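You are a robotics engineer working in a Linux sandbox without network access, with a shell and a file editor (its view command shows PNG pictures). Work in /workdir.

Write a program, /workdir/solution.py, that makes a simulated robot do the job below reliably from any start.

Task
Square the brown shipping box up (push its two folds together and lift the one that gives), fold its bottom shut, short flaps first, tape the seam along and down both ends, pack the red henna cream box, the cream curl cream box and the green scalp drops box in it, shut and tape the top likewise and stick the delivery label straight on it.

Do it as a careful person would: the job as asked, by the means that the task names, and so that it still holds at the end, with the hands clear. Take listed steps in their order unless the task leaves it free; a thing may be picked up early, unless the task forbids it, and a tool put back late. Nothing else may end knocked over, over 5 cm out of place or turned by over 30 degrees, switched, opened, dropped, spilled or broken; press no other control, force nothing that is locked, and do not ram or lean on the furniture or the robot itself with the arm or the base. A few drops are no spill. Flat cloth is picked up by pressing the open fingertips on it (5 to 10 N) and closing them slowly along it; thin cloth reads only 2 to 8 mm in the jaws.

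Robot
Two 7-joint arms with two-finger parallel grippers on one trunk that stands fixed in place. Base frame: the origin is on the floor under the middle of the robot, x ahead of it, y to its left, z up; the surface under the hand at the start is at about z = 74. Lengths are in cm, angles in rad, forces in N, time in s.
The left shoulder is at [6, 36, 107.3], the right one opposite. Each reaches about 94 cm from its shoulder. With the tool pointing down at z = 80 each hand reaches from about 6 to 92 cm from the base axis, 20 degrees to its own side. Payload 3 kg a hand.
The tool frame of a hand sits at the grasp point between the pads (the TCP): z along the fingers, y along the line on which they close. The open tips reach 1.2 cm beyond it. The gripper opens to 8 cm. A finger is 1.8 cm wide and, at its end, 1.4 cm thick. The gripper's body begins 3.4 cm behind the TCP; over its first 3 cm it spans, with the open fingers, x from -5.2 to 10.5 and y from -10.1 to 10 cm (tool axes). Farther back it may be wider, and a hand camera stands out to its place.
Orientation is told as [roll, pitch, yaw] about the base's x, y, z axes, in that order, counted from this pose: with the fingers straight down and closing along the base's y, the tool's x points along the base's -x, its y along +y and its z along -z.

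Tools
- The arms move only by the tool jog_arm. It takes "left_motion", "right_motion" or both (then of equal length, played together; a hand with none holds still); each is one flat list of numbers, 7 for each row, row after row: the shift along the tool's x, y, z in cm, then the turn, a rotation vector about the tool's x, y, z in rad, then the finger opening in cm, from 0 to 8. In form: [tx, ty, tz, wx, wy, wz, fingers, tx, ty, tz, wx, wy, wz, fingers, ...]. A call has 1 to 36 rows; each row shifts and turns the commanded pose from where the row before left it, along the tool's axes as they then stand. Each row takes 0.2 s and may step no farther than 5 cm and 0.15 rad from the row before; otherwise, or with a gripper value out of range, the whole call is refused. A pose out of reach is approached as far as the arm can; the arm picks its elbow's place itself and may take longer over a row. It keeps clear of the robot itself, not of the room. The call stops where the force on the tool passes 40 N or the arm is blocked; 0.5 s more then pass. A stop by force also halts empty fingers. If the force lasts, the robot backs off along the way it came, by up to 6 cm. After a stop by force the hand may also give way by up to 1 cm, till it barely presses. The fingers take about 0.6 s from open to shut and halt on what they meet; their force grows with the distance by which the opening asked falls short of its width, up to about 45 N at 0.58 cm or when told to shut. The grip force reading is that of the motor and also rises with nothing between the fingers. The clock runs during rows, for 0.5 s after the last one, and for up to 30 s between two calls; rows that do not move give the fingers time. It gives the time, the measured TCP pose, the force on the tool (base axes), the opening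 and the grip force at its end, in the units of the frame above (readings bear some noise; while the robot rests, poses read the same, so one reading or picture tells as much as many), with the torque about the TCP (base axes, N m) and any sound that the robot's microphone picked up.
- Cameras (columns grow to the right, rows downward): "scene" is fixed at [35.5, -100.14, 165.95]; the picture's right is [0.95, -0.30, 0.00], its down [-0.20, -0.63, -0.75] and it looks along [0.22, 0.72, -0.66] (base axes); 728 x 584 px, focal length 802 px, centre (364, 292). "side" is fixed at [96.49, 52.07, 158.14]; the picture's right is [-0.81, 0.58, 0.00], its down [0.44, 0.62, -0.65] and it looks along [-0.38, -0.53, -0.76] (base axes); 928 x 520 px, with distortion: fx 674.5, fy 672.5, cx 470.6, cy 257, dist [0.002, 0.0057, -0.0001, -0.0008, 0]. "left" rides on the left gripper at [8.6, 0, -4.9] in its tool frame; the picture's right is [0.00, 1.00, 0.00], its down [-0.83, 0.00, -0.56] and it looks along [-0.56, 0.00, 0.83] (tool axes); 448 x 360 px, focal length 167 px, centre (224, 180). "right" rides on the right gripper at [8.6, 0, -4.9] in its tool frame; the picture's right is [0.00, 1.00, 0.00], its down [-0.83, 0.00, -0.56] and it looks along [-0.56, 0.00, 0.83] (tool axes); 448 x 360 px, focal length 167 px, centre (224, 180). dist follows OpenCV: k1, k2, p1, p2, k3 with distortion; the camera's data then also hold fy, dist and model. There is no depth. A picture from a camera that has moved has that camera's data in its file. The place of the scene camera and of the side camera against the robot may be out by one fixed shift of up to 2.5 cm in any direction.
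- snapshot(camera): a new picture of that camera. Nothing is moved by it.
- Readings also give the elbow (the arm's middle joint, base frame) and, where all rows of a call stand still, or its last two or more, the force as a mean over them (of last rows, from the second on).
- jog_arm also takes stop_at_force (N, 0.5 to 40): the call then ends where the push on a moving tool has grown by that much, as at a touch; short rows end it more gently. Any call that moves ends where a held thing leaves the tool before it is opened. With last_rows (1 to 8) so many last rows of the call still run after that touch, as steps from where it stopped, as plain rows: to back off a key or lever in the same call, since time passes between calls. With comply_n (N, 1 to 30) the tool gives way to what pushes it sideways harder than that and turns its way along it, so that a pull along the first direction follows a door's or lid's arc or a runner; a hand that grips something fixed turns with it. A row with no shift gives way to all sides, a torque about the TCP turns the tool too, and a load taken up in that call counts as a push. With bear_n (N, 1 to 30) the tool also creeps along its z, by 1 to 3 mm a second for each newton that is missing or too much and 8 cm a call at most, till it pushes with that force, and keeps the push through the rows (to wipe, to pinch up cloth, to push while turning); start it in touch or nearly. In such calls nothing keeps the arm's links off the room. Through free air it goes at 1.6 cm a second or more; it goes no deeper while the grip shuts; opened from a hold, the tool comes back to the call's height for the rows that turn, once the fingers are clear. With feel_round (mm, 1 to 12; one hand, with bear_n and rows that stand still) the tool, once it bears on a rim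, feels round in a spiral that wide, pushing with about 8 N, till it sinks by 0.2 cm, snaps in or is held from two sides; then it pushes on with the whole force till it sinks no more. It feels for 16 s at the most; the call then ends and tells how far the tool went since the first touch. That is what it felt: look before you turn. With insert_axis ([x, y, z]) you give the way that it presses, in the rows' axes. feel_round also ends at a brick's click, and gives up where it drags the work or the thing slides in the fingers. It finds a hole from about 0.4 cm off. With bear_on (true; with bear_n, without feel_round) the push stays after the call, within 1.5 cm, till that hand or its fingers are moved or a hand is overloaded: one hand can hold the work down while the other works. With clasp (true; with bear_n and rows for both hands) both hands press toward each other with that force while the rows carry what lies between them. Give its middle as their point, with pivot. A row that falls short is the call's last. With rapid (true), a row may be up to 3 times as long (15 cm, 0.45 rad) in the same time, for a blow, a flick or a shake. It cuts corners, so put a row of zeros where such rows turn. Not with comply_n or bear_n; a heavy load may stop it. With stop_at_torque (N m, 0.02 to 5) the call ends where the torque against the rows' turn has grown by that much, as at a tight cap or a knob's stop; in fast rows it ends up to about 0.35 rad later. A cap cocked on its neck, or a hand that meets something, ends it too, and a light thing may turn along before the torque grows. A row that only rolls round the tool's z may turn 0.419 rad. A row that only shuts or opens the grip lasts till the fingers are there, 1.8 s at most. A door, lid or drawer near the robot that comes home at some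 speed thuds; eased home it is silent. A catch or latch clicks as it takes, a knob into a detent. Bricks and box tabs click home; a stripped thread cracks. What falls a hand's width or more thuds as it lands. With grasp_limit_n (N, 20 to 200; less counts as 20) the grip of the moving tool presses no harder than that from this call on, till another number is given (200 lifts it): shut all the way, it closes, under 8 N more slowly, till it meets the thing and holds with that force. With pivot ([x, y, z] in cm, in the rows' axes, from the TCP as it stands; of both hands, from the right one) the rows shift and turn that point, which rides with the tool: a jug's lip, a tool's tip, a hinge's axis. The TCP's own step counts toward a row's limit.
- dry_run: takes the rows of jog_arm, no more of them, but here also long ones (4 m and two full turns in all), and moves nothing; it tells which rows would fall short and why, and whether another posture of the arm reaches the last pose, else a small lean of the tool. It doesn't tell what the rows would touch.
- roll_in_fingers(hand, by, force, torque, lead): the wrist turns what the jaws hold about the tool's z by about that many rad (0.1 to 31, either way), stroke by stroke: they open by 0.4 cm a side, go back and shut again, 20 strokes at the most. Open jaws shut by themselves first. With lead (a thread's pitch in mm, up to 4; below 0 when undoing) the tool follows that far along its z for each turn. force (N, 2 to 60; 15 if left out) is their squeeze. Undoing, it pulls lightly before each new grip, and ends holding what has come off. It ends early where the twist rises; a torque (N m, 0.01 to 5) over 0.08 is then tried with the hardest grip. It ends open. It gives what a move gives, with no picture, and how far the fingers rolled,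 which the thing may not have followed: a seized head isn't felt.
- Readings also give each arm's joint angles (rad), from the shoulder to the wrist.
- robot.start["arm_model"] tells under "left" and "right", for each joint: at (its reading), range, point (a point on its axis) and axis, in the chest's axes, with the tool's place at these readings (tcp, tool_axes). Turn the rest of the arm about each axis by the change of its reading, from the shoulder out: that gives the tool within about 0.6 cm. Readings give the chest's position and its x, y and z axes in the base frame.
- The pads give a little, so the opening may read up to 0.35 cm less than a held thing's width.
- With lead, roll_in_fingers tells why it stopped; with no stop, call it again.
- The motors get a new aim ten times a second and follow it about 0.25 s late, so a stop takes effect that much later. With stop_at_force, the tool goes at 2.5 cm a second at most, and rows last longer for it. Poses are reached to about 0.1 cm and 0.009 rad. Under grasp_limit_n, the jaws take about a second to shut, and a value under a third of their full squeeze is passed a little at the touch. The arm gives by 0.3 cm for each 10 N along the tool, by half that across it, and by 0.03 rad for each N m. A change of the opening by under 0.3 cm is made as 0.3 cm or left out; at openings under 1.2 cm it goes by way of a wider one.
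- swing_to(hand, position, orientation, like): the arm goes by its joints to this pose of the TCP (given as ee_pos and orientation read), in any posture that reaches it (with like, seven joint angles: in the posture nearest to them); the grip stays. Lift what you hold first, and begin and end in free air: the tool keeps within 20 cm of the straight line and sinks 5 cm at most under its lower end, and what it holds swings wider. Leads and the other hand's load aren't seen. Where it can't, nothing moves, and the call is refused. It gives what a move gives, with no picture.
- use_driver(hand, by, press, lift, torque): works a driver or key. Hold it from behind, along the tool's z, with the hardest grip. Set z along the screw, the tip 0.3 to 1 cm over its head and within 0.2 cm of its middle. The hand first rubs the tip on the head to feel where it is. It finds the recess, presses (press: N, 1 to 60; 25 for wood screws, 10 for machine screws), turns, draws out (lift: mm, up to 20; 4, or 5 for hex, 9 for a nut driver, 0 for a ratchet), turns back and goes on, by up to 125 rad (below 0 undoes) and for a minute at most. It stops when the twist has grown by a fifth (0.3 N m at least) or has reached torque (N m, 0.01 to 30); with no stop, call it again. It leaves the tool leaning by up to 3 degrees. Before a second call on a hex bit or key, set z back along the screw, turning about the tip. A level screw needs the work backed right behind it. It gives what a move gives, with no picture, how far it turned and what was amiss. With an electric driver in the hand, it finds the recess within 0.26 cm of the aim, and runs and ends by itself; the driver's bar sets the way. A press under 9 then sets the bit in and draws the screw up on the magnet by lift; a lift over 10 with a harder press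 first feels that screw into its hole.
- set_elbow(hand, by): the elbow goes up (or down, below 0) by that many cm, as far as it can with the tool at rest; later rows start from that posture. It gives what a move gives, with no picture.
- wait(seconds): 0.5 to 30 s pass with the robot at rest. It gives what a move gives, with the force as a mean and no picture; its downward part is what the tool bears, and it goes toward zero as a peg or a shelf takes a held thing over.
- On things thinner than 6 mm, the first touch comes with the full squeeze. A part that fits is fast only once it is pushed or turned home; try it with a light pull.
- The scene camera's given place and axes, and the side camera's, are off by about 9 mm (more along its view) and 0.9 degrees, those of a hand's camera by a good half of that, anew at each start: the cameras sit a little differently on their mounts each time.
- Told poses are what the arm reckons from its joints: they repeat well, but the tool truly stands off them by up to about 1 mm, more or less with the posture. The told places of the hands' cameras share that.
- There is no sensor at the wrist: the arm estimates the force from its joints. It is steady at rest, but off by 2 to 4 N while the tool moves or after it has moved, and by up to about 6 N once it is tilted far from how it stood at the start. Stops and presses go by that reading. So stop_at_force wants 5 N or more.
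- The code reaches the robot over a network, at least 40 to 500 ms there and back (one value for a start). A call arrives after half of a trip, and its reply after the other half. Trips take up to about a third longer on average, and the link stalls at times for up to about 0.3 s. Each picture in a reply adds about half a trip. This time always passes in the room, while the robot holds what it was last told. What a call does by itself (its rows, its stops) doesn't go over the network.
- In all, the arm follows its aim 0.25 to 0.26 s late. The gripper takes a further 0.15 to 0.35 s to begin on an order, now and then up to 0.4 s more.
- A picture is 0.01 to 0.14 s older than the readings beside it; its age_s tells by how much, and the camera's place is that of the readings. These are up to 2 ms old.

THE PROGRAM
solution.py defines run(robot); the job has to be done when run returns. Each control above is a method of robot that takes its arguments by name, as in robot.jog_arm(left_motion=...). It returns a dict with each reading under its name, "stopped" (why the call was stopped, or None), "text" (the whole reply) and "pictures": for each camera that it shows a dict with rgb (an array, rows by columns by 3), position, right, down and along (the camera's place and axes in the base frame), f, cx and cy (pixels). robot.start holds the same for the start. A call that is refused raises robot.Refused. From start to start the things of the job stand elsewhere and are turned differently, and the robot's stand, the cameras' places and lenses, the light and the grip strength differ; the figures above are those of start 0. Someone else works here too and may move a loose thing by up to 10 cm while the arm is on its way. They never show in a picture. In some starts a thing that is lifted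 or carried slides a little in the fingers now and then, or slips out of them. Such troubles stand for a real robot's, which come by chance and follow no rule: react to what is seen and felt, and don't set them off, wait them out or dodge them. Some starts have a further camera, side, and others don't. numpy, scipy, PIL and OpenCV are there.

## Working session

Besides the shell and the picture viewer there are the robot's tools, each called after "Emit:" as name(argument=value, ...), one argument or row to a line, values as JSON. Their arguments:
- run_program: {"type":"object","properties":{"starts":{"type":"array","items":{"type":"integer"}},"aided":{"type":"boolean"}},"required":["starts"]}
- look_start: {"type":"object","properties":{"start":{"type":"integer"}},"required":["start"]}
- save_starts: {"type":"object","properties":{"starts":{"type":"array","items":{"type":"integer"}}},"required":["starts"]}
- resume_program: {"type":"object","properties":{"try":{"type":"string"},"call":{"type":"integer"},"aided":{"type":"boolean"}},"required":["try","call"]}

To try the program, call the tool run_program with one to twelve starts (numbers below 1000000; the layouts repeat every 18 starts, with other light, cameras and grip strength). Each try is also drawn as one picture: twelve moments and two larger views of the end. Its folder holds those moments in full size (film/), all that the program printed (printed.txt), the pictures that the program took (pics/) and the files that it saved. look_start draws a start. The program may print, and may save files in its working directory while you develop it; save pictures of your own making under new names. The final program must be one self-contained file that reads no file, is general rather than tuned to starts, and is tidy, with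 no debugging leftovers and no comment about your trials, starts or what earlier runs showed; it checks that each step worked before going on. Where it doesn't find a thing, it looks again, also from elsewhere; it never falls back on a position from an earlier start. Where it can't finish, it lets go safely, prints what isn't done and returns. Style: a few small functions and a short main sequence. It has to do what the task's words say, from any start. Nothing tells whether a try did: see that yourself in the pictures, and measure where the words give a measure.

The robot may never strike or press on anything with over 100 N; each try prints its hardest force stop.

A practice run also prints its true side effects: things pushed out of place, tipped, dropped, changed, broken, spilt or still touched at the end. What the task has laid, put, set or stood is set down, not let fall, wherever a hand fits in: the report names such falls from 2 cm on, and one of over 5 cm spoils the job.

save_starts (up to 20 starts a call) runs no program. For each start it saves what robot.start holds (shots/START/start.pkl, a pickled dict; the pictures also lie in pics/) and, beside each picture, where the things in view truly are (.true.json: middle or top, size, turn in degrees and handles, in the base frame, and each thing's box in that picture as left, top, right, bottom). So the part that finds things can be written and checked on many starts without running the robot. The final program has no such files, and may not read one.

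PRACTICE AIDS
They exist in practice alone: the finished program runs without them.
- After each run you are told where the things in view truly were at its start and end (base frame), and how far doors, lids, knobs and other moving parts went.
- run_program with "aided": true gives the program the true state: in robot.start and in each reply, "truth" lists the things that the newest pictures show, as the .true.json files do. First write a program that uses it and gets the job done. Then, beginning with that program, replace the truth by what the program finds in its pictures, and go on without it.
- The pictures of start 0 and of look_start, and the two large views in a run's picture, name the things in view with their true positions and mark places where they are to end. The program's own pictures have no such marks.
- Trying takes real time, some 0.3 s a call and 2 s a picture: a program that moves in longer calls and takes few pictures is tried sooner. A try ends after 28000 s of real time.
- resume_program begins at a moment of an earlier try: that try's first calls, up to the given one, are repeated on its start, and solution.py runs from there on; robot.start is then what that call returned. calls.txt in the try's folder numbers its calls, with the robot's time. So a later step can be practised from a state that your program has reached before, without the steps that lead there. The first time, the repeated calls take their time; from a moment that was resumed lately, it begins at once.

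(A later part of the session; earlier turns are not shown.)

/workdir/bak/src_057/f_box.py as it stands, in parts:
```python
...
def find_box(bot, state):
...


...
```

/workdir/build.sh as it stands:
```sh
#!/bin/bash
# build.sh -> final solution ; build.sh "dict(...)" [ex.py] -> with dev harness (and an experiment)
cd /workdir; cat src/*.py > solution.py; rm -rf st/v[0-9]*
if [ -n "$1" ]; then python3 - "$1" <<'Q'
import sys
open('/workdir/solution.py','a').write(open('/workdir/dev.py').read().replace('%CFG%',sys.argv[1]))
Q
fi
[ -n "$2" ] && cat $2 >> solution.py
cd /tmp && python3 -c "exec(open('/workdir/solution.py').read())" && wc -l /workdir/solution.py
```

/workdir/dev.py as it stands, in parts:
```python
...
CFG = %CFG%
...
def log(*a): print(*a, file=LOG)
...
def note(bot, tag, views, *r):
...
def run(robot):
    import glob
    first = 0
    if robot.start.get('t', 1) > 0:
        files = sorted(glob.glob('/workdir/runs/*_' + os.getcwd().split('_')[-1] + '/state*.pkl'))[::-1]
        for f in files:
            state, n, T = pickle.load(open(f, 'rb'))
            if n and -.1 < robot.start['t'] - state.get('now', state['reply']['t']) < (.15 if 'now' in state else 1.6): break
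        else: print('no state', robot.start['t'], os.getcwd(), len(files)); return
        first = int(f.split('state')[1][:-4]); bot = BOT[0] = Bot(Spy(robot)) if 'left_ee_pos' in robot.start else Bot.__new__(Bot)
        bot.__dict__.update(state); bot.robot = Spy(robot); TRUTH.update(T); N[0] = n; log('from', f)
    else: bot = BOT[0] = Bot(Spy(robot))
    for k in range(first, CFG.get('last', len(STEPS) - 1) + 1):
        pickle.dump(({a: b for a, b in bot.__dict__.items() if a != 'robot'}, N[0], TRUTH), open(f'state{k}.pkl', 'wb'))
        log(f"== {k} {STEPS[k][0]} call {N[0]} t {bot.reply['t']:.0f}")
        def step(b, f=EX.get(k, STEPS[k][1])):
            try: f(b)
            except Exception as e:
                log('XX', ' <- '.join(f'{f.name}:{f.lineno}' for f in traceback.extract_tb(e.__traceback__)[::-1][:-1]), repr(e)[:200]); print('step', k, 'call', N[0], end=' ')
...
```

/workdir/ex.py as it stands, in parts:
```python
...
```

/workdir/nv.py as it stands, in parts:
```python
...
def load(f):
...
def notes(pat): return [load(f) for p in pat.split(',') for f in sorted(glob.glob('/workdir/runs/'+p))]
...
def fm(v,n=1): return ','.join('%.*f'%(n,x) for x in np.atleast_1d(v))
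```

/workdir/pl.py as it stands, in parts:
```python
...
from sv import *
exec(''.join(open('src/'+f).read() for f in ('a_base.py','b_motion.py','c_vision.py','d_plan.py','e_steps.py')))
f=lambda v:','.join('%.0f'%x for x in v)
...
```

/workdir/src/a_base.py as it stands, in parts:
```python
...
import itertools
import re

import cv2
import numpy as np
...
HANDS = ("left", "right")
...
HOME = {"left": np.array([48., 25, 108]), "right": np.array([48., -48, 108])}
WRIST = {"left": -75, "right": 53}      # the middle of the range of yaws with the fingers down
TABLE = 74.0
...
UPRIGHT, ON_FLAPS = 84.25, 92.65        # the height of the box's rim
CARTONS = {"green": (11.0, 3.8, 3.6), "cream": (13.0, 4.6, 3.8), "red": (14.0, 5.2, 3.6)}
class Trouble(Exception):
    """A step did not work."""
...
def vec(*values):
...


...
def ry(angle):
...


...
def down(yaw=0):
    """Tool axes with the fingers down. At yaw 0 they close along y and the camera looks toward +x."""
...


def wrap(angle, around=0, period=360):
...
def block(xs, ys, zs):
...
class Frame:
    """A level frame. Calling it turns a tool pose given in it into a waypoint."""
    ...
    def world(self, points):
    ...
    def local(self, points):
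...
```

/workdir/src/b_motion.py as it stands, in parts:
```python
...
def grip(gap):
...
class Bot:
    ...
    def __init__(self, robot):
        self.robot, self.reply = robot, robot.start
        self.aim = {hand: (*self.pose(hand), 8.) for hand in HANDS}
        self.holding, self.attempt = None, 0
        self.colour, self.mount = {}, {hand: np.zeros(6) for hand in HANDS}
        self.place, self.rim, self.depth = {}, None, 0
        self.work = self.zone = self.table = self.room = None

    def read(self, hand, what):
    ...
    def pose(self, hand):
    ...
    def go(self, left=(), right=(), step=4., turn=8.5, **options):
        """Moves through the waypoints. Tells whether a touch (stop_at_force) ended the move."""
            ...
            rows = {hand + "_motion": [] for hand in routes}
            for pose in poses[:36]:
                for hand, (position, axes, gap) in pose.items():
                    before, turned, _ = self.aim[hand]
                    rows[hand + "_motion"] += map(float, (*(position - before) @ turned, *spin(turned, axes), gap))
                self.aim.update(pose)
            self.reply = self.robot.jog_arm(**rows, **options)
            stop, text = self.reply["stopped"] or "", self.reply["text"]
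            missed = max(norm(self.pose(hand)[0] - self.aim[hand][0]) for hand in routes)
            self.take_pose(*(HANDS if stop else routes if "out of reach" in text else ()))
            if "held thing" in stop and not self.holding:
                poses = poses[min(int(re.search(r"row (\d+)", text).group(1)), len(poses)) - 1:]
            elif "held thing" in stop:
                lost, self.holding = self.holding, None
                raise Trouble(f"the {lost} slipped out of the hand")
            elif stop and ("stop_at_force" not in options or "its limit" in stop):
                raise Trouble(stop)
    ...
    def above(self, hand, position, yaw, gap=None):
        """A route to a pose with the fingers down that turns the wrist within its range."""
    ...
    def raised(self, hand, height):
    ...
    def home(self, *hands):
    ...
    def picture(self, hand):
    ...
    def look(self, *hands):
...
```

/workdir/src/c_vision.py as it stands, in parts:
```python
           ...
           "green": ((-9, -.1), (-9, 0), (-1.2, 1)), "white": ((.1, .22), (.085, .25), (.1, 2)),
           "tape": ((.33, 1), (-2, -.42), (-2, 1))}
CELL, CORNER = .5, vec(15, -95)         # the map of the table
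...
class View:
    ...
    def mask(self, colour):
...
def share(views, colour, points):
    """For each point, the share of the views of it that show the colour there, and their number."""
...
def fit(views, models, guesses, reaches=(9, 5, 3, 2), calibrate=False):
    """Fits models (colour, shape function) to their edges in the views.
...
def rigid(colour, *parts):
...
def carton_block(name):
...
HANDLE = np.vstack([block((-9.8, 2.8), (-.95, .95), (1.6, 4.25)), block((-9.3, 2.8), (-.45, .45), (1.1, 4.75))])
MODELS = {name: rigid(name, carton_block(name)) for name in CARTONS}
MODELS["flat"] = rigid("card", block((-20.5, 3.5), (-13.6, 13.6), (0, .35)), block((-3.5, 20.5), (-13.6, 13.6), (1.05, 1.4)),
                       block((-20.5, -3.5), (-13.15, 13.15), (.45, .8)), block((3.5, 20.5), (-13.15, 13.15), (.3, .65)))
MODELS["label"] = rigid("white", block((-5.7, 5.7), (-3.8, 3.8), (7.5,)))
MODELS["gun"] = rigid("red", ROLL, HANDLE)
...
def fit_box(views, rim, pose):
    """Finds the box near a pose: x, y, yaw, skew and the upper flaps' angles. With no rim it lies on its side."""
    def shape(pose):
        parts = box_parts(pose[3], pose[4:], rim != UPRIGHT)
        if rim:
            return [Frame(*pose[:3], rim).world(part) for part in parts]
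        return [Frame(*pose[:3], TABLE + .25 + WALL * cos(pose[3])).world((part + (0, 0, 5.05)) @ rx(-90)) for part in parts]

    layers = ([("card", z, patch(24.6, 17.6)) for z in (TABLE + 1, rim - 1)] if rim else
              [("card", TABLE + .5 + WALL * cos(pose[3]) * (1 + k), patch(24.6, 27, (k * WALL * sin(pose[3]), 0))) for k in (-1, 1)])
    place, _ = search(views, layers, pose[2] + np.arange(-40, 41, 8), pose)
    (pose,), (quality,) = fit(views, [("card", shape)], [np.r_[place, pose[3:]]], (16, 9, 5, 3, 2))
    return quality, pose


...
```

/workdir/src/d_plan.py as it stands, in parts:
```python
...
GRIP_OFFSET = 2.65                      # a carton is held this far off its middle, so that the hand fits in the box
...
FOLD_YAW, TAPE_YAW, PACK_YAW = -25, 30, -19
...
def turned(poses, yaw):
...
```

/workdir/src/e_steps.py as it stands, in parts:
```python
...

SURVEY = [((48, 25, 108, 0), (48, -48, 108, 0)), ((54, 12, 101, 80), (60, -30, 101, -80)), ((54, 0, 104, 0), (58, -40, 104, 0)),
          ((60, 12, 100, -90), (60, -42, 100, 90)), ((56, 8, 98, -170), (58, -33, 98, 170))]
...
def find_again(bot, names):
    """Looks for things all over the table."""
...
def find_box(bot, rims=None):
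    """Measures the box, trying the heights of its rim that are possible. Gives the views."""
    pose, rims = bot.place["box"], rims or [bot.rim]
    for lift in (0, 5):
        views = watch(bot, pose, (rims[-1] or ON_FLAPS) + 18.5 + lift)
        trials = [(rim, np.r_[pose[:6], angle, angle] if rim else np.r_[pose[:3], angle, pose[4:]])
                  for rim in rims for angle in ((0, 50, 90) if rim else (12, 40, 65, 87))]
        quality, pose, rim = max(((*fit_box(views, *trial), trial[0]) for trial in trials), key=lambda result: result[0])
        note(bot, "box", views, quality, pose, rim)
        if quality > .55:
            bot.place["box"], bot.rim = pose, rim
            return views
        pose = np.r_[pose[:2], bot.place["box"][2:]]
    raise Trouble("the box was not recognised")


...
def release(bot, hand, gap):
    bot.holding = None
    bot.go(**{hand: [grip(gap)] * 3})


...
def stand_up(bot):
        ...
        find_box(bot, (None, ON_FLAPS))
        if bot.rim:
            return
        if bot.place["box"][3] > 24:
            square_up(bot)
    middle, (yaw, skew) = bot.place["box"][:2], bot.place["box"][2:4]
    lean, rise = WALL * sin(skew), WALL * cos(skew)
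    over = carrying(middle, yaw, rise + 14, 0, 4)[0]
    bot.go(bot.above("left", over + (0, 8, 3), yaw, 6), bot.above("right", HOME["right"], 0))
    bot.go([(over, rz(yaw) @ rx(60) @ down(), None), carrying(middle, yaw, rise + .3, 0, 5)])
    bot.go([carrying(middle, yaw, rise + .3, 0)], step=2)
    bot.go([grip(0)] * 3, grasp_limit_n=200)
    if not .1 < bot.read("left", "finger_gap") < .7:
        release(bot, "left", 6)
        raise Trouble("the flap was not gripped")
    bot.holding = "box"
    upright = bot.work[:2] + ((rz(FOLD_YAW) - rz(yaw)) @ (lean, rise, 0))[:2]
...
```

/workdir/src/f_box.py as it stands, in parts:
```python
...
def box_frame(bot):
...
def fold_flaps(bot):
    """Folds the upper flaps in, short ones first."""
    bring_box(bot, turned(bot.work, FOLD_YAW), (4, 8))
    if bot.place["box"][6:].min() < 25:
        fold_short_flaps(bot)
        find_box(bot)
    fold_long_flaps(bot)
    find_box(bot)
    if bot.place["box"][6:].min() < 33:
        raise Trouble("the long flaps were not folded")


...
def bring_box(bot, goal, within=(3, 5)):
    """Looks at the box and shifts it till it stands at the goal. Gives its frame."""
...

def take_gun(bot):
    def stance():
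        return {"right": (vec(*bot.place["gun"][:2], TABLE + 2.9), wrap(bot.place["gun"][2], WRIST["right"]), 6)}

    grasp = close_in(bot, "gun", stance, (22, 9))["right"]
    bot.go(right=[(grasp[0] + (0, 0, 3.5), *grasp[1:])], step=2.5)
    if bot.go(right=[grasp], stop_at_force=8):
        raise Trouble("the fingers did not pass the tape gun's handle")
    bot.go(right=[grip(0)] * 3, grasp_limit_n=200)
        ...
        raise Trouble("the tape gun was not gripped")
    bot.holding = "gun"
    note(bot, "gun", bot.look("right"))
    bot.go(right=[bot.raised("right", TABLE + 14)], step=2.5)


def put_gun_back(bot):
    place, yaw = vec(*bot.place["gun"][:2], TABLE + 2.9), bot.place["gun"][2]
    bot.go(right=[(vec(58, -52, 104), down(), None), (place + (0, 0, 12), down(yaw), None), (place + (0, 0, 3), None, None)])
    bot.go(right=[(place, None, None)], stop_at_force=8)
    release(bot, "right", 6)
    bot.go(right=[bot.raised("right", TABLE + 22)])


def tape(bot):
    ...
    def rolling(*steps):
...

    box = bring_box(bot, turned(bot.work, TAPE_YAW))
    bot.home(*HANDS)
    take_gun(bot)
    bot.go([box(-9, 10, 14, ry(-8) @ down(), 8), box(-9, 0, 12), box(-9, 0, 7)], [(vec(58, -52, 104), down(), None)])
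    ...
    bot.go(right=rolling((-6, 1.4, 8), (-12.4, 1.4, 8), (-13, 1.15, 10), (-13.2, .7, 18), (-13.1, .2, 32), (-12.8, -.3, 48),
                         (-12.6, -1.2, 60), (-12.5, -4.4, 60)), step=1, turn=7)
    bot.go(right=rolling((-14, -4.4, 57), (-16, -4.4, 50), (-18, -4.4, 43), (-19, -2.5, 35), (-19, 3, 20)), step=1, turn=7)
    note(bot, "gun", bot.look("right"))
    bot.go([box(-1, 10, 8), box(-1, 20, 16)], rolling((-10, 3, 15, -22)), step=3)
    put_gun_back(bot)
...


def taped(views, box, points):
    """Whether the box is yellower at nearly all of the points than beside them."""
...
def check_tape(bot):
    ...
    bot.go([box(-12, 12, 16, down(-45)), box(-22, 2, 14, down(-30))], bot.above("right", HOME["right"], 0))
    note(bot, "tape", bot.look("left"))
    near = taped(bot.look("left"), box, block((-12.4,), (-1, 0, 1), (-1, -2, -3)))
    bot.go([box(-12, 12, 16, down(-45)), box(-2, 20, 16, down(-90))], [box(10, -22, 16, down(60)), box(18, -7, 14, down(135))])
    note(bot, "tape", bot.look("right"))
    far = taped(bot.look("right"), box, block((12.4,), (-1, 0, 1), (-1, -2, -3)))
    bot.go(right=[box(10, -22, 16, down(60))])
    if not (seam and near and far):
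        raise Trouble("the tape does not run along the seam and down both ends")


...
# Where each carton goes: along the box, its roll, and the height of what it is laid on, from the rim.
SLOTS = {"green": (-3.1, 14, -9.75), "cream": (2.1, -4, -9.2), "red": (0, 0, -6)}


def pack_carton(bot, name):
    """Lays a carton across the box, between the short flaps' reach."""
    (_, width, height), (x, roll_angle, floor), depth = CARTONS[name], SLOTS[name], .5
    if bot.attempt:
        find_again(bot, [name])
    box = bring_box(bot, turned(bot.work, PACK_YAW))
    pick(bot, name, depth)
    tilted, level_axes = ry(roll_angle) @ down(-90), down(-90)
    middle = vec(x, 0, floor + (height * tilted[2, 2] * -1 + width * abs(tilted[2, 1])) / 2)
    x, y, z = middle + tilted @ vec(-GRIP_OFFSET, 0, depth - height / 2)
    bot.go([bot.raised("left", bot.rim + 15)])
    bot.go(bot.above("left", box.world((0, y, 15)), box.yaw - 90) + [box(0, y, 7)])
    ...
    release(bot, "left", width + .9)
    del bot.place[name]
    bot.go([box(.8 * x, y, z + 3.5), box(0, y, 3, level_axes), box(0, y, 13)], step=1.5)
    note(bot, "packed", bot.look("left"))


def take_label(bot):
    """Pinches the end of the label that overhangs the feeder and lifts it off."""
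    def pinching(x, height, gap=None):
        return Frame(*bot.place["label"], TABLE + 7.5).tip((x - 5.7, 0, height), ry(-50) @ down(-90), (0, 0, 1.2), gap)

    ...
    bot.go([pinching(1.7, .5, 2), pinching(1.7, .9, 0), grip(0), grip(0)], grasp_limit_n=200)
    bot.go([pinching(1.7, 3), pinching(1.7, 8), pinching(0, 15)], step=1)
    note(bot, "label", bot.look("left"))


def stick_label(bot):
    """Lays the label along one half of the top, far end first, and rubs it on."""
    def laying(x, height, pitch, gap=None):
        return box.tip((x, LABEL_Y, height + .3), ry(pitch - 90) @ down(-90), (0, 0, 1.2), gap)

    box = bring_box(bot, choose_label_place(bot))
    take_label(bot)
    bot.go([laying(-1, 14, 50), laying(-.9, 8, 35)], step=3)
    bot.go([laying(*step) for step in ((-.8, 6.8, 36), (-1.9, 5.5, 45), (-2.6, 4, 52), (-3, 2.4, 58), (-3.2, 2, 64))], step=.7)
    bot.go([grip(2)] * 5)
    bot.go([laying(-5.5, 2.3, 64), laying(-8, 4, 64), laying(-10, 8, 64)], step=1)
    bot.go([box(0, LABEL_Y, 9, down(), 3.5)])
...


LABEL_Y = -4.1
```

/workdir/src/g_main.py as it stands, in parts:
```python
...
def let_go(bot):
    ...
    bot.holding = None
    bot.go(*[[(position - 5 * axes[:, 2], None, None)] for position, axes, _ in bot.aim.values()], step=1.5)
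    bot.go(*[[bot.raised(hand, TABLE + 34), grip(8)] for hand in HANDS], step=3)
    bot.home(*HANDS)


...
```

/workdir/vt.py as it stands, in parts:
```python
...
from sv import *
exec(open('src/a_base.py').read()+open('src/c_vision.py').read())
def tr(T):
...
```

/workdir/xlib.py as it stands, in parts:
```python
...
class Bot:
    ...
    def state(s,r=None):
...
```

View /workdir/v/a.png

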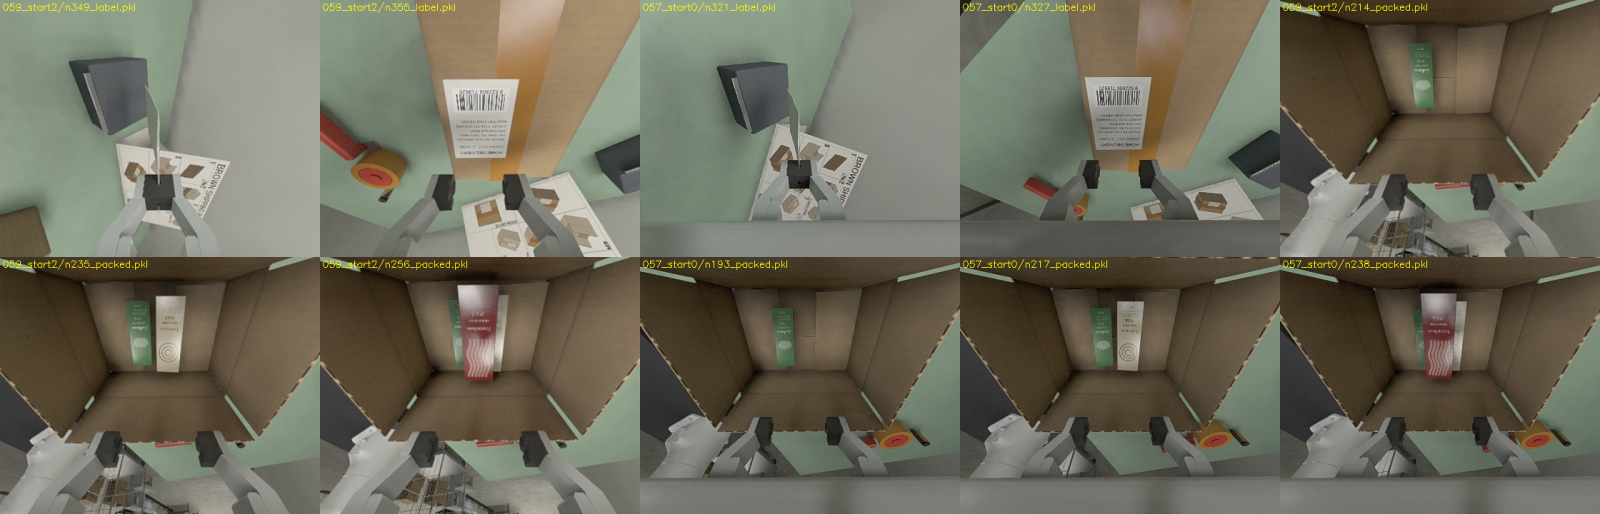

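```bash
cd /workdir; cp -r src bak/src_059; python3 - <<'E'
import re
def sub(f,a,b,n=1):
    s=open('src/'+f).read(); assert s.count(a)>=1,(f,a); open('src/'+f,'w').write(s.replace(a,b) if n==0 else s.replace(a,b,n))
sub('a_base.py','import re\n','import re\nfrom contextlib import suppress\n')
sub('b_motion.py','self.holding, self.attempt = None, 0','self.holding, self.attempt, self.sounds = None, 0, []')
sub('b_motion.py','''            missed = max(''','''            self.sounds += re.findall(r"\\w+", " ".join(re.findall("heard: (.*)", text)))
            missed = max(''')
sub('c_vision.py','''"tape": ((.33, 1), (-2, -.42), (-2, 1))}''','''"tape": ((.33, 1), (-2, -.42), (-2, 1)), "handle": ((.45, 9), (-.2, 9), (-9, 9))}''')
sub('c_vision.py','''    (pose,), (quality,) = fit(views, [("card", shape)], [np.r_[place, pose[3:]]], (16, 9, 5, 3, 2))
    return quality, pose
''','''    (rough,), _ = fit(views, [("card", shape)], [np.r_[place, pose[3:]]], (16, 9, 5))
    (pose,), (quality,) = fit(views, [("card", shape)], [np.r_[rough[:4], pose[4:]]])
    return quality, pose
''')
sub('e_steps.py','((54, 0, 104, 0), (58, -40, 104, 0))','((62, 3, 106, 0), (62, -40, 106, 0))')
sub('e_steps.py','''bot.above("left", over + (0, 8, 3), yaw, 6), bot.above("right", HOME["right"], 0))''','''bot.above("left", over + (0, 8, 3), yaw, 6), bot.above("right", HOME["right"] - (3, 24, 4), 0))''')
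sub('f_box.py','if bot.place["box"][6:].min() < 25:','if bot.place["box"][6:].max() < 33:')
sub('g_main.py','''    bot.go(*[[(position - 5 * axes[:, 2], None, None)] for position, axes, _ in bot.aim.values()], step=1.5)
    bot.go(*[[bot.raised(hand, TABLE + 34), grip(8)] for hand in HANDS], step=3)
''','''    with suppress(Trouble):
        bot.go(*[[(position - 5 * axes[:, 2], None, None)] for position, axes, _ in bot.aim.values()], step=1.5)
    with suppress(Trouble):
        bot.go(*[[bot.raised(hand, TABLE + 34), grip(8)] for hand in HANDS], step=3)
''')
E
cat > t.py <<'E'
exec(open('nv.py').read())
import time
from multiprocessing import Pool
D=[f for f in sorted(glob.glob('runs/059_start*/n*_box.pkl'))]
def job(f):
    d=load(os.path.abspath(f)); V=d['V']; pose=d['place']['box']; rim=d['rim']; t=time.process_time()
    T=d['truth']; 
    trials = [(rim, np.r_[pose[:6], angle, angle] if rim else np.r_[pose[:3], angle, pose[4:]]) for angle in ((0, 50, 90) if rim else (12, 40, 65, 87))]
    R=[fit_box(V,*t) for t in trials]; q,p=max(R,key=lambda r:r[0])
    fl=[T[k]['now'] for k in T if 'flap' in k and 'now' in T[k] and (('bottom' in k)==(rim!=UPRIGHT)) and ('front' in k or 'back' in k)]
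    return '%s %s q%.2f (%s) true %s t%.1f'%(d['f'][4:-8],fm(p),q,fm([r[0] for r in R],2),fm(fl,0),time.process_time()-t)
cv2.setNumThreads(1)
for r in Pool(6).map(job,D):
    if '16/n2' not in r: print(r)
E
nproc; OMP_NUM_THREADS=1 python3 t.py
```

```text
2
start13/n088 52.0,-18.2,-80.0,12.5,24.0,-0.0,0.9,-4.1 q0.91 (0.91,0.90,0.18,0.19) true -3,-1 t2.3
start13/n097 52.0,-18.2,-80.1,12.4,23.9,0.1,0.6,-3.9 q0.90 (0.90,0.90,0.06,0.21) true -3,-1 t3.0
start13/n106 52.0,-18.2,-80.0,12.5,23.6,0.1,1.0,-4.0 q0.90 (0.90,0.90,0.07,0.23) true -3,-1 t2.3
start13/n115 52.0,-18.2,-79.9,12.6,23.4,-0.1,0.9,-4.0 q0.91 (0.91,0.91,0.07,0.21) true -3,-1 t2.6
start14/n080 54.8,-13.0,-82.4,12.2,24.9,2.2,0.5,-3.7 q0.88 (0.88,0.88,0.24,0.22) true -1,-3 t2.5
start14/n089 54.8,-13.0,-82.4,12.3,24.9,2.0,0.4,-4.4 q0.82 (0.82,0.82,0.06,0.20) true -1,-3 t2.3
start14/n098 54.8,-13.0,-82.4,12.2,24.9,2.2,0.4,-4.5 q0.84 (0.84,0.84,0.08,0.20) true -1,-3 t2.8
start14/n107 54.8,-13.0,-82.2,12.2,24.6,2.5,-0.3,-4.7 q0.84 (0.84,0.84,0.13,0.19) true -1,-3 t2.5
start16/n127 58.6,-13.5,-92.0,11.7,24.8,2.5,1.1,-4.7 q0.90 (0.90,0.90,0.18,0.21) true -1,-3 t2.0
start16/n139 53.8,-13.8,-24.6,14.4,23.2,0.2,-0.1,-2.9 q0.69 (0.69,0.53,0.52) true -0,-4 t1.1
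start16/n143 53.8,-13.8,-24.6,14.6,23.3,0.5,-0.1,-2.5 q0.66 (0.66,0.50,0.49) true -0,-4 t1.2
start16/n152 53.9,-14.3,-26.5,2.0,90.0,89.6,1.4,0.3 q0.72 (0.72,0.51,0.50) true -1,-1 t1.2
start16/n161 53.9,-14.3,-26.7,1.5,90.0,89.1,46.4,61.6 q0.63 (0.51,0.63,0.50) true 47,48 t1.5
start16/n170 53.8,-14.2,-26.7,1.2,90.0,88.6,46.1,44.3 q0.70 (0.51,0.70,0.50) true 47,48 t1.4
start16/n179 53.9,-14.2,-25.7,1.5,90.0,88.6,49.8,48.3 q0.70 (0.52,0.70,0.53) true 50,52 t1.7
start16/n183 53.9,-14.2,-25.7,1.3,90.0,88.6,50.1,48.3 q0.71 (0.53,0.71,0.54) true 50,52 t1.4
start16/n191 52.1,-15.1,30.5,2.6,90.0,88.6,50.1,48.4 q0.70 (0.55,0.70,0.50) true 50,52 t1.6
start2/n076 57.6,-4.3,-102.4,13.1,19.8,4.3,2.0,-4.8 q0.81 (0.81,0.80,0.15,0.25) true -1,-4 t2.8
start2/n088 53.5,-13.8,-25.2,16.2,20.6,0.4,-0.3,-0.4 q0.63 (0.63,0.52,0.58) true 0,-5 t1.5
start2/n092 53.5,-13.8,-25.2,16.1,20.8,-0.4,-2.8,-0.4 q0.65 (0.65,0.50,0.58) true 0,-5 t1.6
start2/n101 52.9,-13.7,-27.7,1.4,90.0,89.3,-3.3,0.9 q0.77 (0.77,0.59,0.56) true -1,-1 t1.8
start2/n110 52.8,-13.7,-28.5,1.5,90.0,89.0,46.6,46.6 q0.82 (0.55,0.82,0.58) true 49,48 t2.1
start2/n114 52.8,-13.7,-28.4,1.2,90.0,88.9,46.6,46.6 q0.81 (0.50,0.81,0.57) true 49,48 t2.1
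start2/n122 52.9,-14.7,30.6,2.8,90.0,89.5,46.7,46.7 q0.83 (0.55,0.83,0.57) true 49,48 t1.5
start2/n155 53.0,-14.4,31.0,2.6,90.0,89.4,86.6,88.3 q0.83 (0.53,0.61,0.83) true 90,90 t1.8
start2/n166 53.0,-14.4,31.0,2.5,90.0,89.7,87.1,88.4 q0.81 (0.57,0.61,0.81) true 90,90 t1.9
start2/n174 53.2,-13.7,-20.3,0.9,90.1,89.4,87.6,87.7 q0.72 (0.45,0.63,0.72) true 90,90 t1.9
start2/n193 54.1,-14.0,-23.1,-3.3,-0.7,-0.5,-0.3,0.8 q0.75 (0.75,0.65,0.64) true 1,1 t1.3
start2/n197 54.1,-13.9,-23.2,-3.3,0.0,-0.7,-1.2,0.9 q0.72 (0.72,0.63,0.63) true 1,1 t1.3
start2/n218 54.1,-13.9,-23.1,-3.4,0.0,-0.5,-0.8,0.2 q0.73 (0.73,0.64,0.64) true 1,1 t1.5
start2/n239 53.7,-13.8,-23.3,-3.2,-0.6,-2.0,-0.5,-0.4 q0.78 (0.78,0.66,0.68) true 0,1 t1.5
start2/n260 53.7,-13.8,-23.4,-3.0,-1.3,-2.1,-2.0,0.5 q0.74 (0.74,0.64,0.66) true 0,1 t1.4
start2/n269 53.8,-13.8,-23.3,-2.5,90.0,90.0,0.5,1.8 q0.93 (0.93,0.55,0.53) true -0,-2 t1.6
start2/n278 53.7,-13.7,-23.6,-2.0,90.0,90.0,46.7,46.0 q0.88 (0.54,0.88,0.65) true 48,48 t1.4
start2/n282 53.7,-13.7,-23.4,-2.0,90.0,90.0,46.8,45.9 q0.88 (0.51,0.88,0.63) true 48,48 t1.6
start2/n290 52.9,-14.6,30.3,-1.2,90.0,90.0,46.7,45.9 q0.84 (0.58,0.84,0.63) true 48,48 t1.3
start2/n323 52.9,-14.5,30.2,-1.2,90.0,90.2,87.1,90.0 q0.92 (0.55,0.66,0.92) true 90,90 t1.3
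start2/n334 52.9,-14.5,30.3,-1.1,90.1,90.1,87.1,86.7 q0.91 (0.56,0.65,0.91) true 90,90 t1.5
start2/n342 53.2,-13.6,-25.4,-2.0,90.0,89.9,90.0,88.0 q0.93 (0.54,0.73,0.93) true 90,90 t1.5
start2/n374 53.2,-13.8,-25.1,-1.9,90.2,89.8,89.9,88.1 q0.92 (0.52,0.72,0.92) true 90,90 t1.5
```

```bash
cd /workdir; sed -i 's/if quality > .55:\n            bot.place\["box"\]/X/' src/e_steps.py; python3 - <<'E'
s=open('src/e_steps.py').read(); s=s.replace('''        if quality > .55:
            bot.place["box"], bot.rim''','''        if quality > .45:
            bot.place["box"], bot.rim'''); open('src/e_steps.py','w').write(s)
E
cat > t.py <<'E'
exec(open('nv.py').read())
TN=dict(red='red henna cream box', cream='cream curl cream box', green='green scalp drops box')
D=notes('059_start2/n*_packed*,057_start0/n*_packed*')
for k,d in enumerate(D):
    name=list(SLOTS)[k%3]; V=d['V']; box=Frame(*d['place']['box'][:3],d['rim']); t=d['truth'][TN[name]]
    c=box.local(t['centre']); L,W,H=CARTONS[name]
    pts=box.world(block(c[0]+np.linspace(-1,1,3),np.linspace(-4.5,4.5,10),(c[2]+H/2,)))
    print(name,'true',fm(c,2),t['yaw']-box.yaw+0,t['tilt'],'colour %.2f card %.2f'%(share(V,name,pts)[0].mean(),share(V,'card',pts)[0].mean()),end=' ')
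    for col in (name,'white'):
        shape=lambda p:[Frame(*p,box.origin[2]+c[2]-H/2).world(carton_block(name))]
        (p,),(q,)=fit(V,[(col,shape)],[np.r_[box.world((SLOTS[name][0],0,0))[:2],box.yaw+90]])
        print('|',col,fm(box.local([*p[:2],0])[:2]),'%.0f q%.2f'%(p[2]-box.yaw,q),end=' ')
    print()
for d in notes('059_start2/n355_label*,057_start0/n327_label*'):
    V=d['V']; box=Frame(*d['place']['box'][:3],d['rim'])
    shape=lambda p:[Frame(*p,d['rim']+.3).world(block((-5.7,5.7),(-3.8,3.8),(0,)))]
    (p,),(q,)=fit(V,[('white',shape)],[np.r_[box.world((0,LABEL_Y,0))[:2],box.yaw]],(16,9,5,3,2))
    print(fm(box.local([*p[:2],0])[:2]),'%.1f q%.2f'%(p[2]-box.yaw,q),fm(p),fm(d['true']['label']))
E
python3 t.py; tail -32 runs/059_start2/log.txt | sed 's/ jog_  */ /; s/ g8.0//g; s/ e 0,0,0 / /g' | cut -c1-170
```

```text
green true -3.35,0.23,-7.75 180.2393416232196 10 colour 0.65 card 0.00 | green -3.1,0.1 90 q0.98 | white -3.3,-0.5 91 q0.52 
cream true 1.91,-0.12,-7.75 180.1178105410977 6 colour 0.56 card 0.01 | cream 1.7,-0.3 90 q0.70 | white 1.8,-0.3 90 q1.00 
red true -0.13,0.28,-4.05 180.21179960520197 2 colour 0.80 card 0.00 | red -0.2,0.1 90 q0.88 | white 0.4,0.2 96 q0.29 
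green true -3.26,-0.06,-7.75 180.0 10 colour 0.65 card 0.00 | green -3.0,0.0 90 q1.00 | white -3.2,-0.1 90 q0.60 
cream true 2.02,-0.04,-7.75 180.0 6 colour 0.56 card 0.00 | cream 1.3,0.0 84 q0.41 | white 1.8,-0.0 90 q1.00 
red true -0.13,0.38,-4.05 180.0 3 colour 1.00 card 0.00 | red -0.3,0.4 90 q0.83 | white 0.2,0.4 94 q0.29 
0.3,-4.0 -0.1 q1.00 51.8,-17.4,-25.5 51.8,-17.3,-26.0
-0.2,-4.2 -0.2 q1.00 43.3,-21.7,-30.2 43.3,-21.7,-30.0
#348 take_label:1087 |l 73.7,8.8,97.2 e -0.1,-0.1,-0.1 F -2,-1,-1 g0.0
#349 take_label:1088 snap left
#350 stick_label:1098 |l 49.7,-16.6,93.2 F -2,-2,0 g0.0
#351 stick_label:1099 |l 48.2,-15.9,88.1 e 0.1,-0.2,0.5 F 2,-4,7 g0.0
#352 stick_label:1100 |l 48.3,-15.9,88.2 e 0.2,-0.2,0.5 F -1,-1,-2 g2.0
#353 stick_label:1101 |l 41.8,-12.8,93.5 e -0.1,0.1,-0.1 F -1,-2,0 g2.0
#354 stick_label:1102 |l 51.3,-17.4,93.2 e -0.2,0,0 F -1,0,-1 g3.5
#355 stick_label:1103 snap left
#356 stick_label:1105 |l 51.4,-17.3,86.5 e -0.1,0,0 F -3,1,-1 g3.5
#357 stick_label:1106 |l 51.4,-17.3,85.8 e -0.1,0,1.3 F -2,0,-1 g3.5 !! stopped in row 1 (left hand): F changed by as much as was asked
#358 stick_label:1107 |l 51.4,-17.4,87.0 e 0,0,-0.1 F -1,1,0 g3.5
#359 stick_label:1105 |l 53.5,-18.3,86.6 e -0.1,0,0.1 F -2,1,0 g3.5
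#360 stick_label:1106 |l 53.5,-18.4,85.8 e 0,0,1.3 F -2,0,0 g3.5 !! stopped in row 1 (left hand): F changed by as much as was asked
#361 stick_label:1107 |l 53.5,-18.4,87.1 F -1,0,-2 g3.5
#362 stick_label:1105 |l 55.6,-19.4,86.6 e 0,-0.1,0 F -1,-0,-1 g3.5
#363 stick_label:1106 |l 55.6,-19.5,85.8 e 0,-0.1,1.3 F 0,0,-1 g3.5 !! stopped in row 1 (left hand): F changed by as much as was asked || W=89 bt=90 ft=90 lt=90 rt=90 B 4
#364 stick_label:1107 |l 55.5,-19.2,86.9 e 0,0.1,-0.1 F -1,-1,-2 g3.5
#365 stick_label:1105 |l 49.2,-16.3,86.5 e -0.1,0.1,-0.1 F 0,-2,-1 g3.5
#366 stick_label:1106 |l 49.3,-16.4,85.8 e -0.1,0,1.3 F 0,-2,-1 g3.5 !! stopped in row 1 (left hand): F changed by as much as was asked || W=89 bt=90 ft=90 lt=90 rt=90 B 
#367 stick_label:1107 |l 49.4,-16.3,87.0 e 0,0.1,0 F 0,-3,-2 g3.5
#368 stick_label:1105 |l 47.3,-15.3,86.5 e 0,0.1,0 F 1,0,-2 g3.5
#369 stick_label:1106 |l 47.3,-15.4,85.8 e 0,0,1.2 F 0,0,-1 g3.5 !! stopped in row 1 (left hand): F changed by as much as was asked
#370 stick_label:1107 |l 47.3,-15.3,87.0 F 0,-2,-2 g3.5
#371 watch:646 |l 47.2,-15.4,98.7 F 0,0,-2 g3.5 |r 48.0,-47.9,108.0 F -1,2,0
#372 watch:647 |l 50.0,8.0,102.7 e -0.1,0.1,0 F -2,1,-1 |r 50.2,-35.1,102.7 F -1,-2,1
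#373 watch:648 snap left
#374 watch:648 snap right
    box 84.25 53.2,-13.8,-25.0,-1.9,90.1,89.7,90.0,88.1 q0.92 err 0,0,0,-0.4
#375 let_go:1127 |l 49.9,9.9,107.2 e -0.1,0.2,-0.2 F 0,-1,-2 |r 50.0,-37.1,107.4 e 0,-0.1,0 F -1,-2,-1
#376 let_go:1128 |l 49.9,9.8,107.8 e -0.1,0.1,-0.2 F 0,-1,-2 |r 50.0,-37.1,108.0 e 0,-0.1,0 F -1,-2,0
#377 let_go:1129 swin  |l 48.0,25.0,108.0 e  F -1,-2,-1
#378 let_go:1129 swin  |r 48.0,-48.0,108.0 e  F -1,1,0
```

```bash
cd /workdir; python3 - <<'E'
def sub(f,a,b,n=1):
    s=open('src/'+f).read(); assert s.count(a)>=1,(f,a); open('src/'+f,'w').write(s.replace(a,b) if n==0 else s.replace(a,b,n))
F='f_box.py'
sub(F,'''def take_gun(bot):
    def stance():
        return {"right": (vec(*bot.place["gun"][:2], TABLE + 2.9), wrap(bot.place["gun"][2], WRIST["right"]), 6)}

''','''def see_handle(bot):
    return cv2.medianBlur(bot.look("right")[0].mask("handle")[:200], 5)


def check_gun(bot, handle):
    """Compares the handle's width, row by row, with how it showed when it was gripped."""
    change = ((see_handle(bot) - handle) * cv2.dilate(handle, np.ones((41, 41)))).sum(1)
    log("    handle", abs(change).sum() / handle.sum())
    if abs(change).sum() > .09 * handle.sum():
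        raise Trouble("the tape gun has slid in the fingers")


def take_gun(bot):
    """Lifts the gun by its handle. Gives the handle's picture."""
    def stance():
        return {"right": (vec(*bot.place["gun"][:2], TABLE + 2.9), wrap(bot.place["gun"][2], WRIST["right"]), 6)}

    if "gun" in bot.lost:
        find_again(bot, ["gun"])
''')
sub(F,'''    bot.holding = "gun"
    note(bot, "gun", bot.look("right"))
    bot.go(right=[bot.raised("right", TABLE + 14)], step=2.5)
''','''    bot.holding, handle = "gun", see_handle(bot)
    bot.go(right=[bot.raised("right", TABLE + 14)], step=2.5)
    check_gun(bot, handle)
    return handle
''')
sub(F,'''    bot.go(right=[(vec(58, -52, 104), down(), None), (place + (0, 0, 12), down(yaw), None), (place + (0, 0, 3), None, None)])
    bot.go(right=[(place, None, None)], stop_at_force=8)
''','''    bot.go(right=[(vec(58, -52, 104), down(), None), (place + (0, 0, 12), down(yaw), None)])
    bot.go(right=[(place + (0, 0, 1.5), None, None)], step=1)
    bot.go(right=[(place, None, None)], stop_at_force=10)
''')
sub(F,'''    take_gun(bot)
''','''    handle = take_gun(bot)
''')
sub(F,'''    note(bot, "gun", bot.look("right"))
    bot.go(right=rolling((12.1, -4.4, 0)), step=.7)
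''','''    check_gun(bot, handle)
    bot.go(right=rolling((12.1, -4.4, 0)), step=.7)
''')
sub(F,'''(-12.6, -1.2, 60), (-12.5, -4.4, 60)), step=1, turn=7)
    bot.go(right=rolling((-14, -4.4, 57), (-16, -4.4, 50), (-18, -4.4, 43), (-19, -2.5, 35), (-19, 3, 20)), step=1, turn=7)
    note(bot, "gun", bot.look("right"))
''','''(-12.6, -1.2, 60), (-12.5, -4.1, 60)), step=1, turn=7)
    bot.go(right=rolling((-14, -4.1, 57), (-16, -4.1, 50), (-18, -4.1, 43), (-19, -2.5, 35), (-19, 3, 20)), step=1, turn=7)
    if bot.sounds[-1:] == ["rip"]:      # the tape has not snapped
        bot.go(right=rolling((-19, -4, 50), (-23, -4, 30), (-23, 3, 10)), step=1, turn=7)
''')
sub(F,'''def pack_carton(bot, name):''','''def packed(bot, name):
    """Looks into the box for a carton."""
    box, (x, _, floor) = box_frame(bot), SLOTS[name]
    bot.go([bot.raised("left", bot.rim + 13)])
    bot.go(bot.above("left", box.world((0, -GRIP_OFFSET, 13)), box.yaw - 90))
    views = bot.look("left")
    note(bot, "packed", views)
    model = rigid("white" if name == "cream" else name, carton_block(name) + (0, 0, bot.rim + floor - TABLE))
    (pose,), (quality,) = fit(views, [model], [vec(*box.world((x, 0, 0))[:2], box.yaw + 90)], (16, 9, 5, 3, 2))
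    log("    packed", fm(box.local([*pose[:2], 0])[:2]), fm(pose[2] - box.yaw), quality)
    return quality > .5 or share(views, name, box.world(block(range(-10, 11), range(-6, 7), (floor + 3,))))[0].mean() > .04


def pack_carton(bot, name):''')
sub(F,'''    if bot.attempt:
        find_again(bot, [name])
    box = bring_box(bot, turned(bot.work, PACK_YAW))
    pick''','''    box = bring_box(bot, turned(bot.work, PACK_YAW))
    if bot.attempt:
        if packed(bot, name):
            return
        find_again(bot, [name])
    pick''')
sub(F,'''    del bot.place[name]
    bot.go([box(.8 * x, y, z + 3.5), box(0, y, 3, level_axes), box(0, y, 13)], step=1.5)
    note(bot, "packed", bot.look("left"))
''','''    del bot.place[name]
    bot.go([box(.8 * x, y, z + 3.5), box(0, y, 3, down(-90))], step=1.5)
    if not packed(bot, name):
        raise Trouble(f"the {name} carton does not lie in the box")
''')
sub(F,'tilted, level_axes = ry(roll_angle) @ down(-90), down(-90)','tilted = ry(roll_angle) @ down(-90)')
sub(F,'''def take_label(bot):
    """Pinches the end of the label that overhangs the feeder and lifts it off."""
''','''def take_label(bot):
    """Pinches the end of the label that overhangs the feeder and lifts it off."""
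''')
sub(F,'''    bot.go([pinching(1.7, 3), pinching(1.7, 8), pinching(0, 15)], step=1)
    note(bot, "label", bot.look("left"))
''','''    bot.holding = "label"
    bot.go([pinching(1.7, 3), pinching(1.7, 8), pinching(0, 15)], step=1)
    views = bot.look("left")
    note(bot, "label", views)
    if share(views, "white", Frame(*bot.place["label"], TABLE).world(block(range(-2, 5), range(-3, 4), (7.5,))))[0].mean() > .35:
        raise Trouble("the label stayed on the feeder")
''')
sub(F,'''    bot.go([grip(2)] * 5)
''','''    bot.holding = None
    bot.go([grip(2)] * 5)
''')
sub(F,'''    note(bot, "label", bot.look("left"))
    for x in (0, 2.3, 4.6, -2.3, -4.6):
        bot.go([box(x, LABEL_Y, 2.3)])
        bot.go([box(x, LABEL_Y, .3)], stop_at_force=7)
        bot.go([box(x, LABEL_Y, 2.8)])
    find_box(bot)


LABEL_Y = -4.1
''','''    views, model = bot.look("left"), rigid("white", LABEL + (0, 0, bot.rim + .3 - TABLE))
    note(bot, "label", views)
    (pose,), (quality,) = fit(views, [model], [vec(*box.world((0, LABEL_Y, 0))[:2], box.yaw)], (25, 16, 9, 5, 3, 2))
    log("    label", fm(box.local([*pose[:2], 0])[:2]), fm(pose[2] - box.yaw), quality)
    if quality < .5:
        raise Trouble("the label does not lie on the box")
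    label = Frame(*pose, bot.rim)
    for x in (0, 2.3, 4.6, -2.3, -4.6):
        bot.go([label(x, 0, 2.3)])
        bot.go([label(x, 0, .3)], stop_at_force=7)
        bot.go([label(x, 0, 2.8)])
    if abs(label.yaw - box.yaw) > 6:
        raise Trouble("the label is not straight")
''')
sub(F,'''"red": (0, 0, -6)}
''','''"red": (0, 0, -6)}
LABEL_Y = -4.1                          # the label lies beside the seam
''')
sub('c_vision.py','''MODELS["label"] = rigid("white", block((-5.7, 5.7), (-3.8, 3.8), (7.5,)))''','''MODELS["label"] = rigid("white", LABEL + (0, 0, 7.5))''')
sub('c_vision.py','''MODELS = {name''','''LABEL = block((-5.7, 5.7), (-3.8, 3.8), (0,))
MODELS = {name''')
sub(F,'''    if "gun" in bot.lost:
        find_again(bot, ["gun"])
''','')
sub(F,'''    box = bring_box(bot, turned(bot.work, TAPE_YAW))
    bot.home(*HANDS)
''','''    if bot.attempt:
        find_again(bot, ["gun"])
    box = bring_box(bot, turned(bot.work, TAPE_YAW))
    bot.home(*HANDS)
''')
sub(F,'''    note(bot, "tape", bot.look("left"))
    near = taped(bot.look("left"), box''','''    near = taped(bot.look("left"), box''')
sub(F,'''    note(bot, "tape", bot.look("right"))
''','')
sub(F,'''    if not (seam and near and far):''','''    log("    taped", seam, near, far, *bot.sounds)
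    if not (seam and near and far):''')
s=open('dev.py').read()
s=s.replace("bot.__dict__.update(state);","bot.sounds = []; bot.__dict__.update(state);")
open('dev.py','w').write(s)
E
./build.sh "dict()"
```

```text
1327 /workdir/solution.py
```

Emit:
resume_program(
  try="059_start13",
  call=88,
  aided=true,
)

```text
start 13: the program ran to its end; ended at 148 s after 0 calls; force stops 0; side effects: none; picture: runs/060_start13/film.png
truly, at the start (base frame, cm): brown shipping box middle [59.2, -21.8, 74.2], turned -1.0 degrees; red henna cream box middle [48.0, 1.5, 75.8], turned 91.0 degrees; brown shipping box inside top [59.1, -26.3, 82.8], turned -1.0 degrees; cream curl cream box middle [72.3, 10.1, 75.9], turned -93.0 degrees; green scalp drops box middle [49.9, 19.4, 75.8], turned -23.0 degrees; delivery label middle [68.7, -0.5, 81.5], turned -88.0 degrees; brown shipping box left wall middle [55.7, -21.8, 74.9], turned to 2.0 degrees (shut 90.0, open 0.0); brown shipping box left bottom flap middle [55.6, -30.8, 74.9], turned to 0.0 degrees (shut 90.0, open 0.0); brown shipping box front bottom flap middle [59.1, -31.2, 74.2], turned to 0.0 degrees (shut 90.0, open 0.0); brown shipping box left top flap middle [55.8, -12.8, 74.9], turned to 0.0 degrees (shut 90.0, open 0.0); brown shipping box front top flap middle [59.3, -12.5, 74.2], turned to 0.0 degrees (shut 90.0, open 0.0); brown shipping box back wall middle [76.2, -22.0, 75.2], turned to 178.0 degrees (shut 90.0, open 0.0); brown shipping box back bottom flap middle [76.1, -31.4, 75.2], turned to 0.0 degrees (shut 90.0, open 0.0); brown shipping box back top flap middle [76.3, -12.7, 75.2], turned to 0.0 degrees (shut 90.0, open 0.0); label feeder middle [71.3, -0.4,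 77.7], turned -88.0 degrees; brown shipping box right bottom flap middle [79.6, -31.1, 74.5], turned to -0.0 degrees (shut 90.0, open 0.0)
truly, at the end (base frame, cm): brown shipping box middle [51.5, -16.5, 74.4], turned -80.0 degrees; red henna cream box middle [57.9, 13.5, 75.8], turned -29.0 degrees; brown shipping box inside top [47.3, -17.3, 83.1], turned -80.0 degrees; cream curl cream box middle [72.3, 10.1, 75.9], turned -93.0 degrees; green scalp drops box middle [49.9, 19.4, 75.8], turned -23.0 degrees; delivery label middle [68.7, -0.5, 81.5], turned -88.0 degrees; brown shipping box back bottom flap middle [43.3, -21.8, 91.6], turned to -0.9 degrees (shut 90.0, open 0.0); brown shipping box back wall middle [52.5, -20.1, 91.3], turned to 102.7 degrees (shut 90.0, open 0.0); brown shipping box left wall middle [49.8, -6.3, 82.9], turned to 77.3 degrees (shut 90.0, open 0.0); brown shipping box right bottom flap middle [45.4, -31.9, 83.0], turned to 0.3 degrees (shut 90.0, open 0.0); brown shipping box left top flap middle [58.7, -4.7, 82.7], turned to -0.0 degrees (shut 90.0, open 0.0); brown shipping box right wall middle [54.2, -30.3, 82.8], turned to 77.3 degrees (shut 90.0, open 0.0); brown shipping box back top flap middle [61.7, -18.4, 91.1], turned to 0.0 degrees (shut 90.0, open 0.0); brown shipping box left bottom flap middle [41.6, -9.5, 82.7], turned to 23.4 degrees (shut 90.0, open 0.0); brown shipping box right top flap middle [63.0, -28.7, 82.6], turned to -0.0 degrees (shut 90.0, open 0.0); label feeder middle [71.3, -0.4, 77.7], turned -88.0 degrees
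truly, parts that move: brown shipping box left wall turns from 90 (shut) to 0 (open) degrees: 2 at the start, 2 to 98.7 on the way, 77.3 at the end; brown shipping box left bottom flap turns from 90 (shut) to 0 (open) degrees: 0 at the start, 0 to 48.5 on the way, 23.4 at the end; brown shipping box front bottom flap turns from 90 (shut) to 0 (open) degrees: 0 at the start, -3.2 to 0 on the way, -3.2 at the end; brown shipping box left top flap turns from 90 (shut) to 0 (open) degrees: 0 at the start, 0 to 0 on the way, -0 at the end; brown shipping box front top flap turns from 90 (shut) to 0 (open) degrees: 0 at the start, 0 to 0.5 on the way, 0.5 at the end; brown shipping box back wall turns from 90 (shut) to 0 (open) degrees: 178 at the start, 81.3 to 178 on the way, 102.7 at the end; brown shipping box back bottom flap turns from 90 (shut) to 0 (open) degrees: 0 at the start, -7.2 to 0.4 on the way, -0.9 at the end; brown shipping box back top flap turns from 90 (shut) to 0 (open) degrees: 0 at the start, 0 to 0 on the way, 0 at the end
no state 147.5 /workdir/runs/060_start13 14
```

```bash
cd /workdir; python3 - <<'E'
s=open('dev.py').read()
s=s.replace("""if n and -.1 < robot.start['t'] - state.get('now', state['reply']['t']) < (.15 if 'now' in state else 1.6): break""","""if n and -.1 < robot.start['t'] - state['reply']['t'] < CFG.get('tol', 3.5) and CFG.get('src', '') in f: break""")
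open('dev.py','w').write(s)
E
./build.sh "dict()"
```

```text
1327 /workdir/solution.py
```

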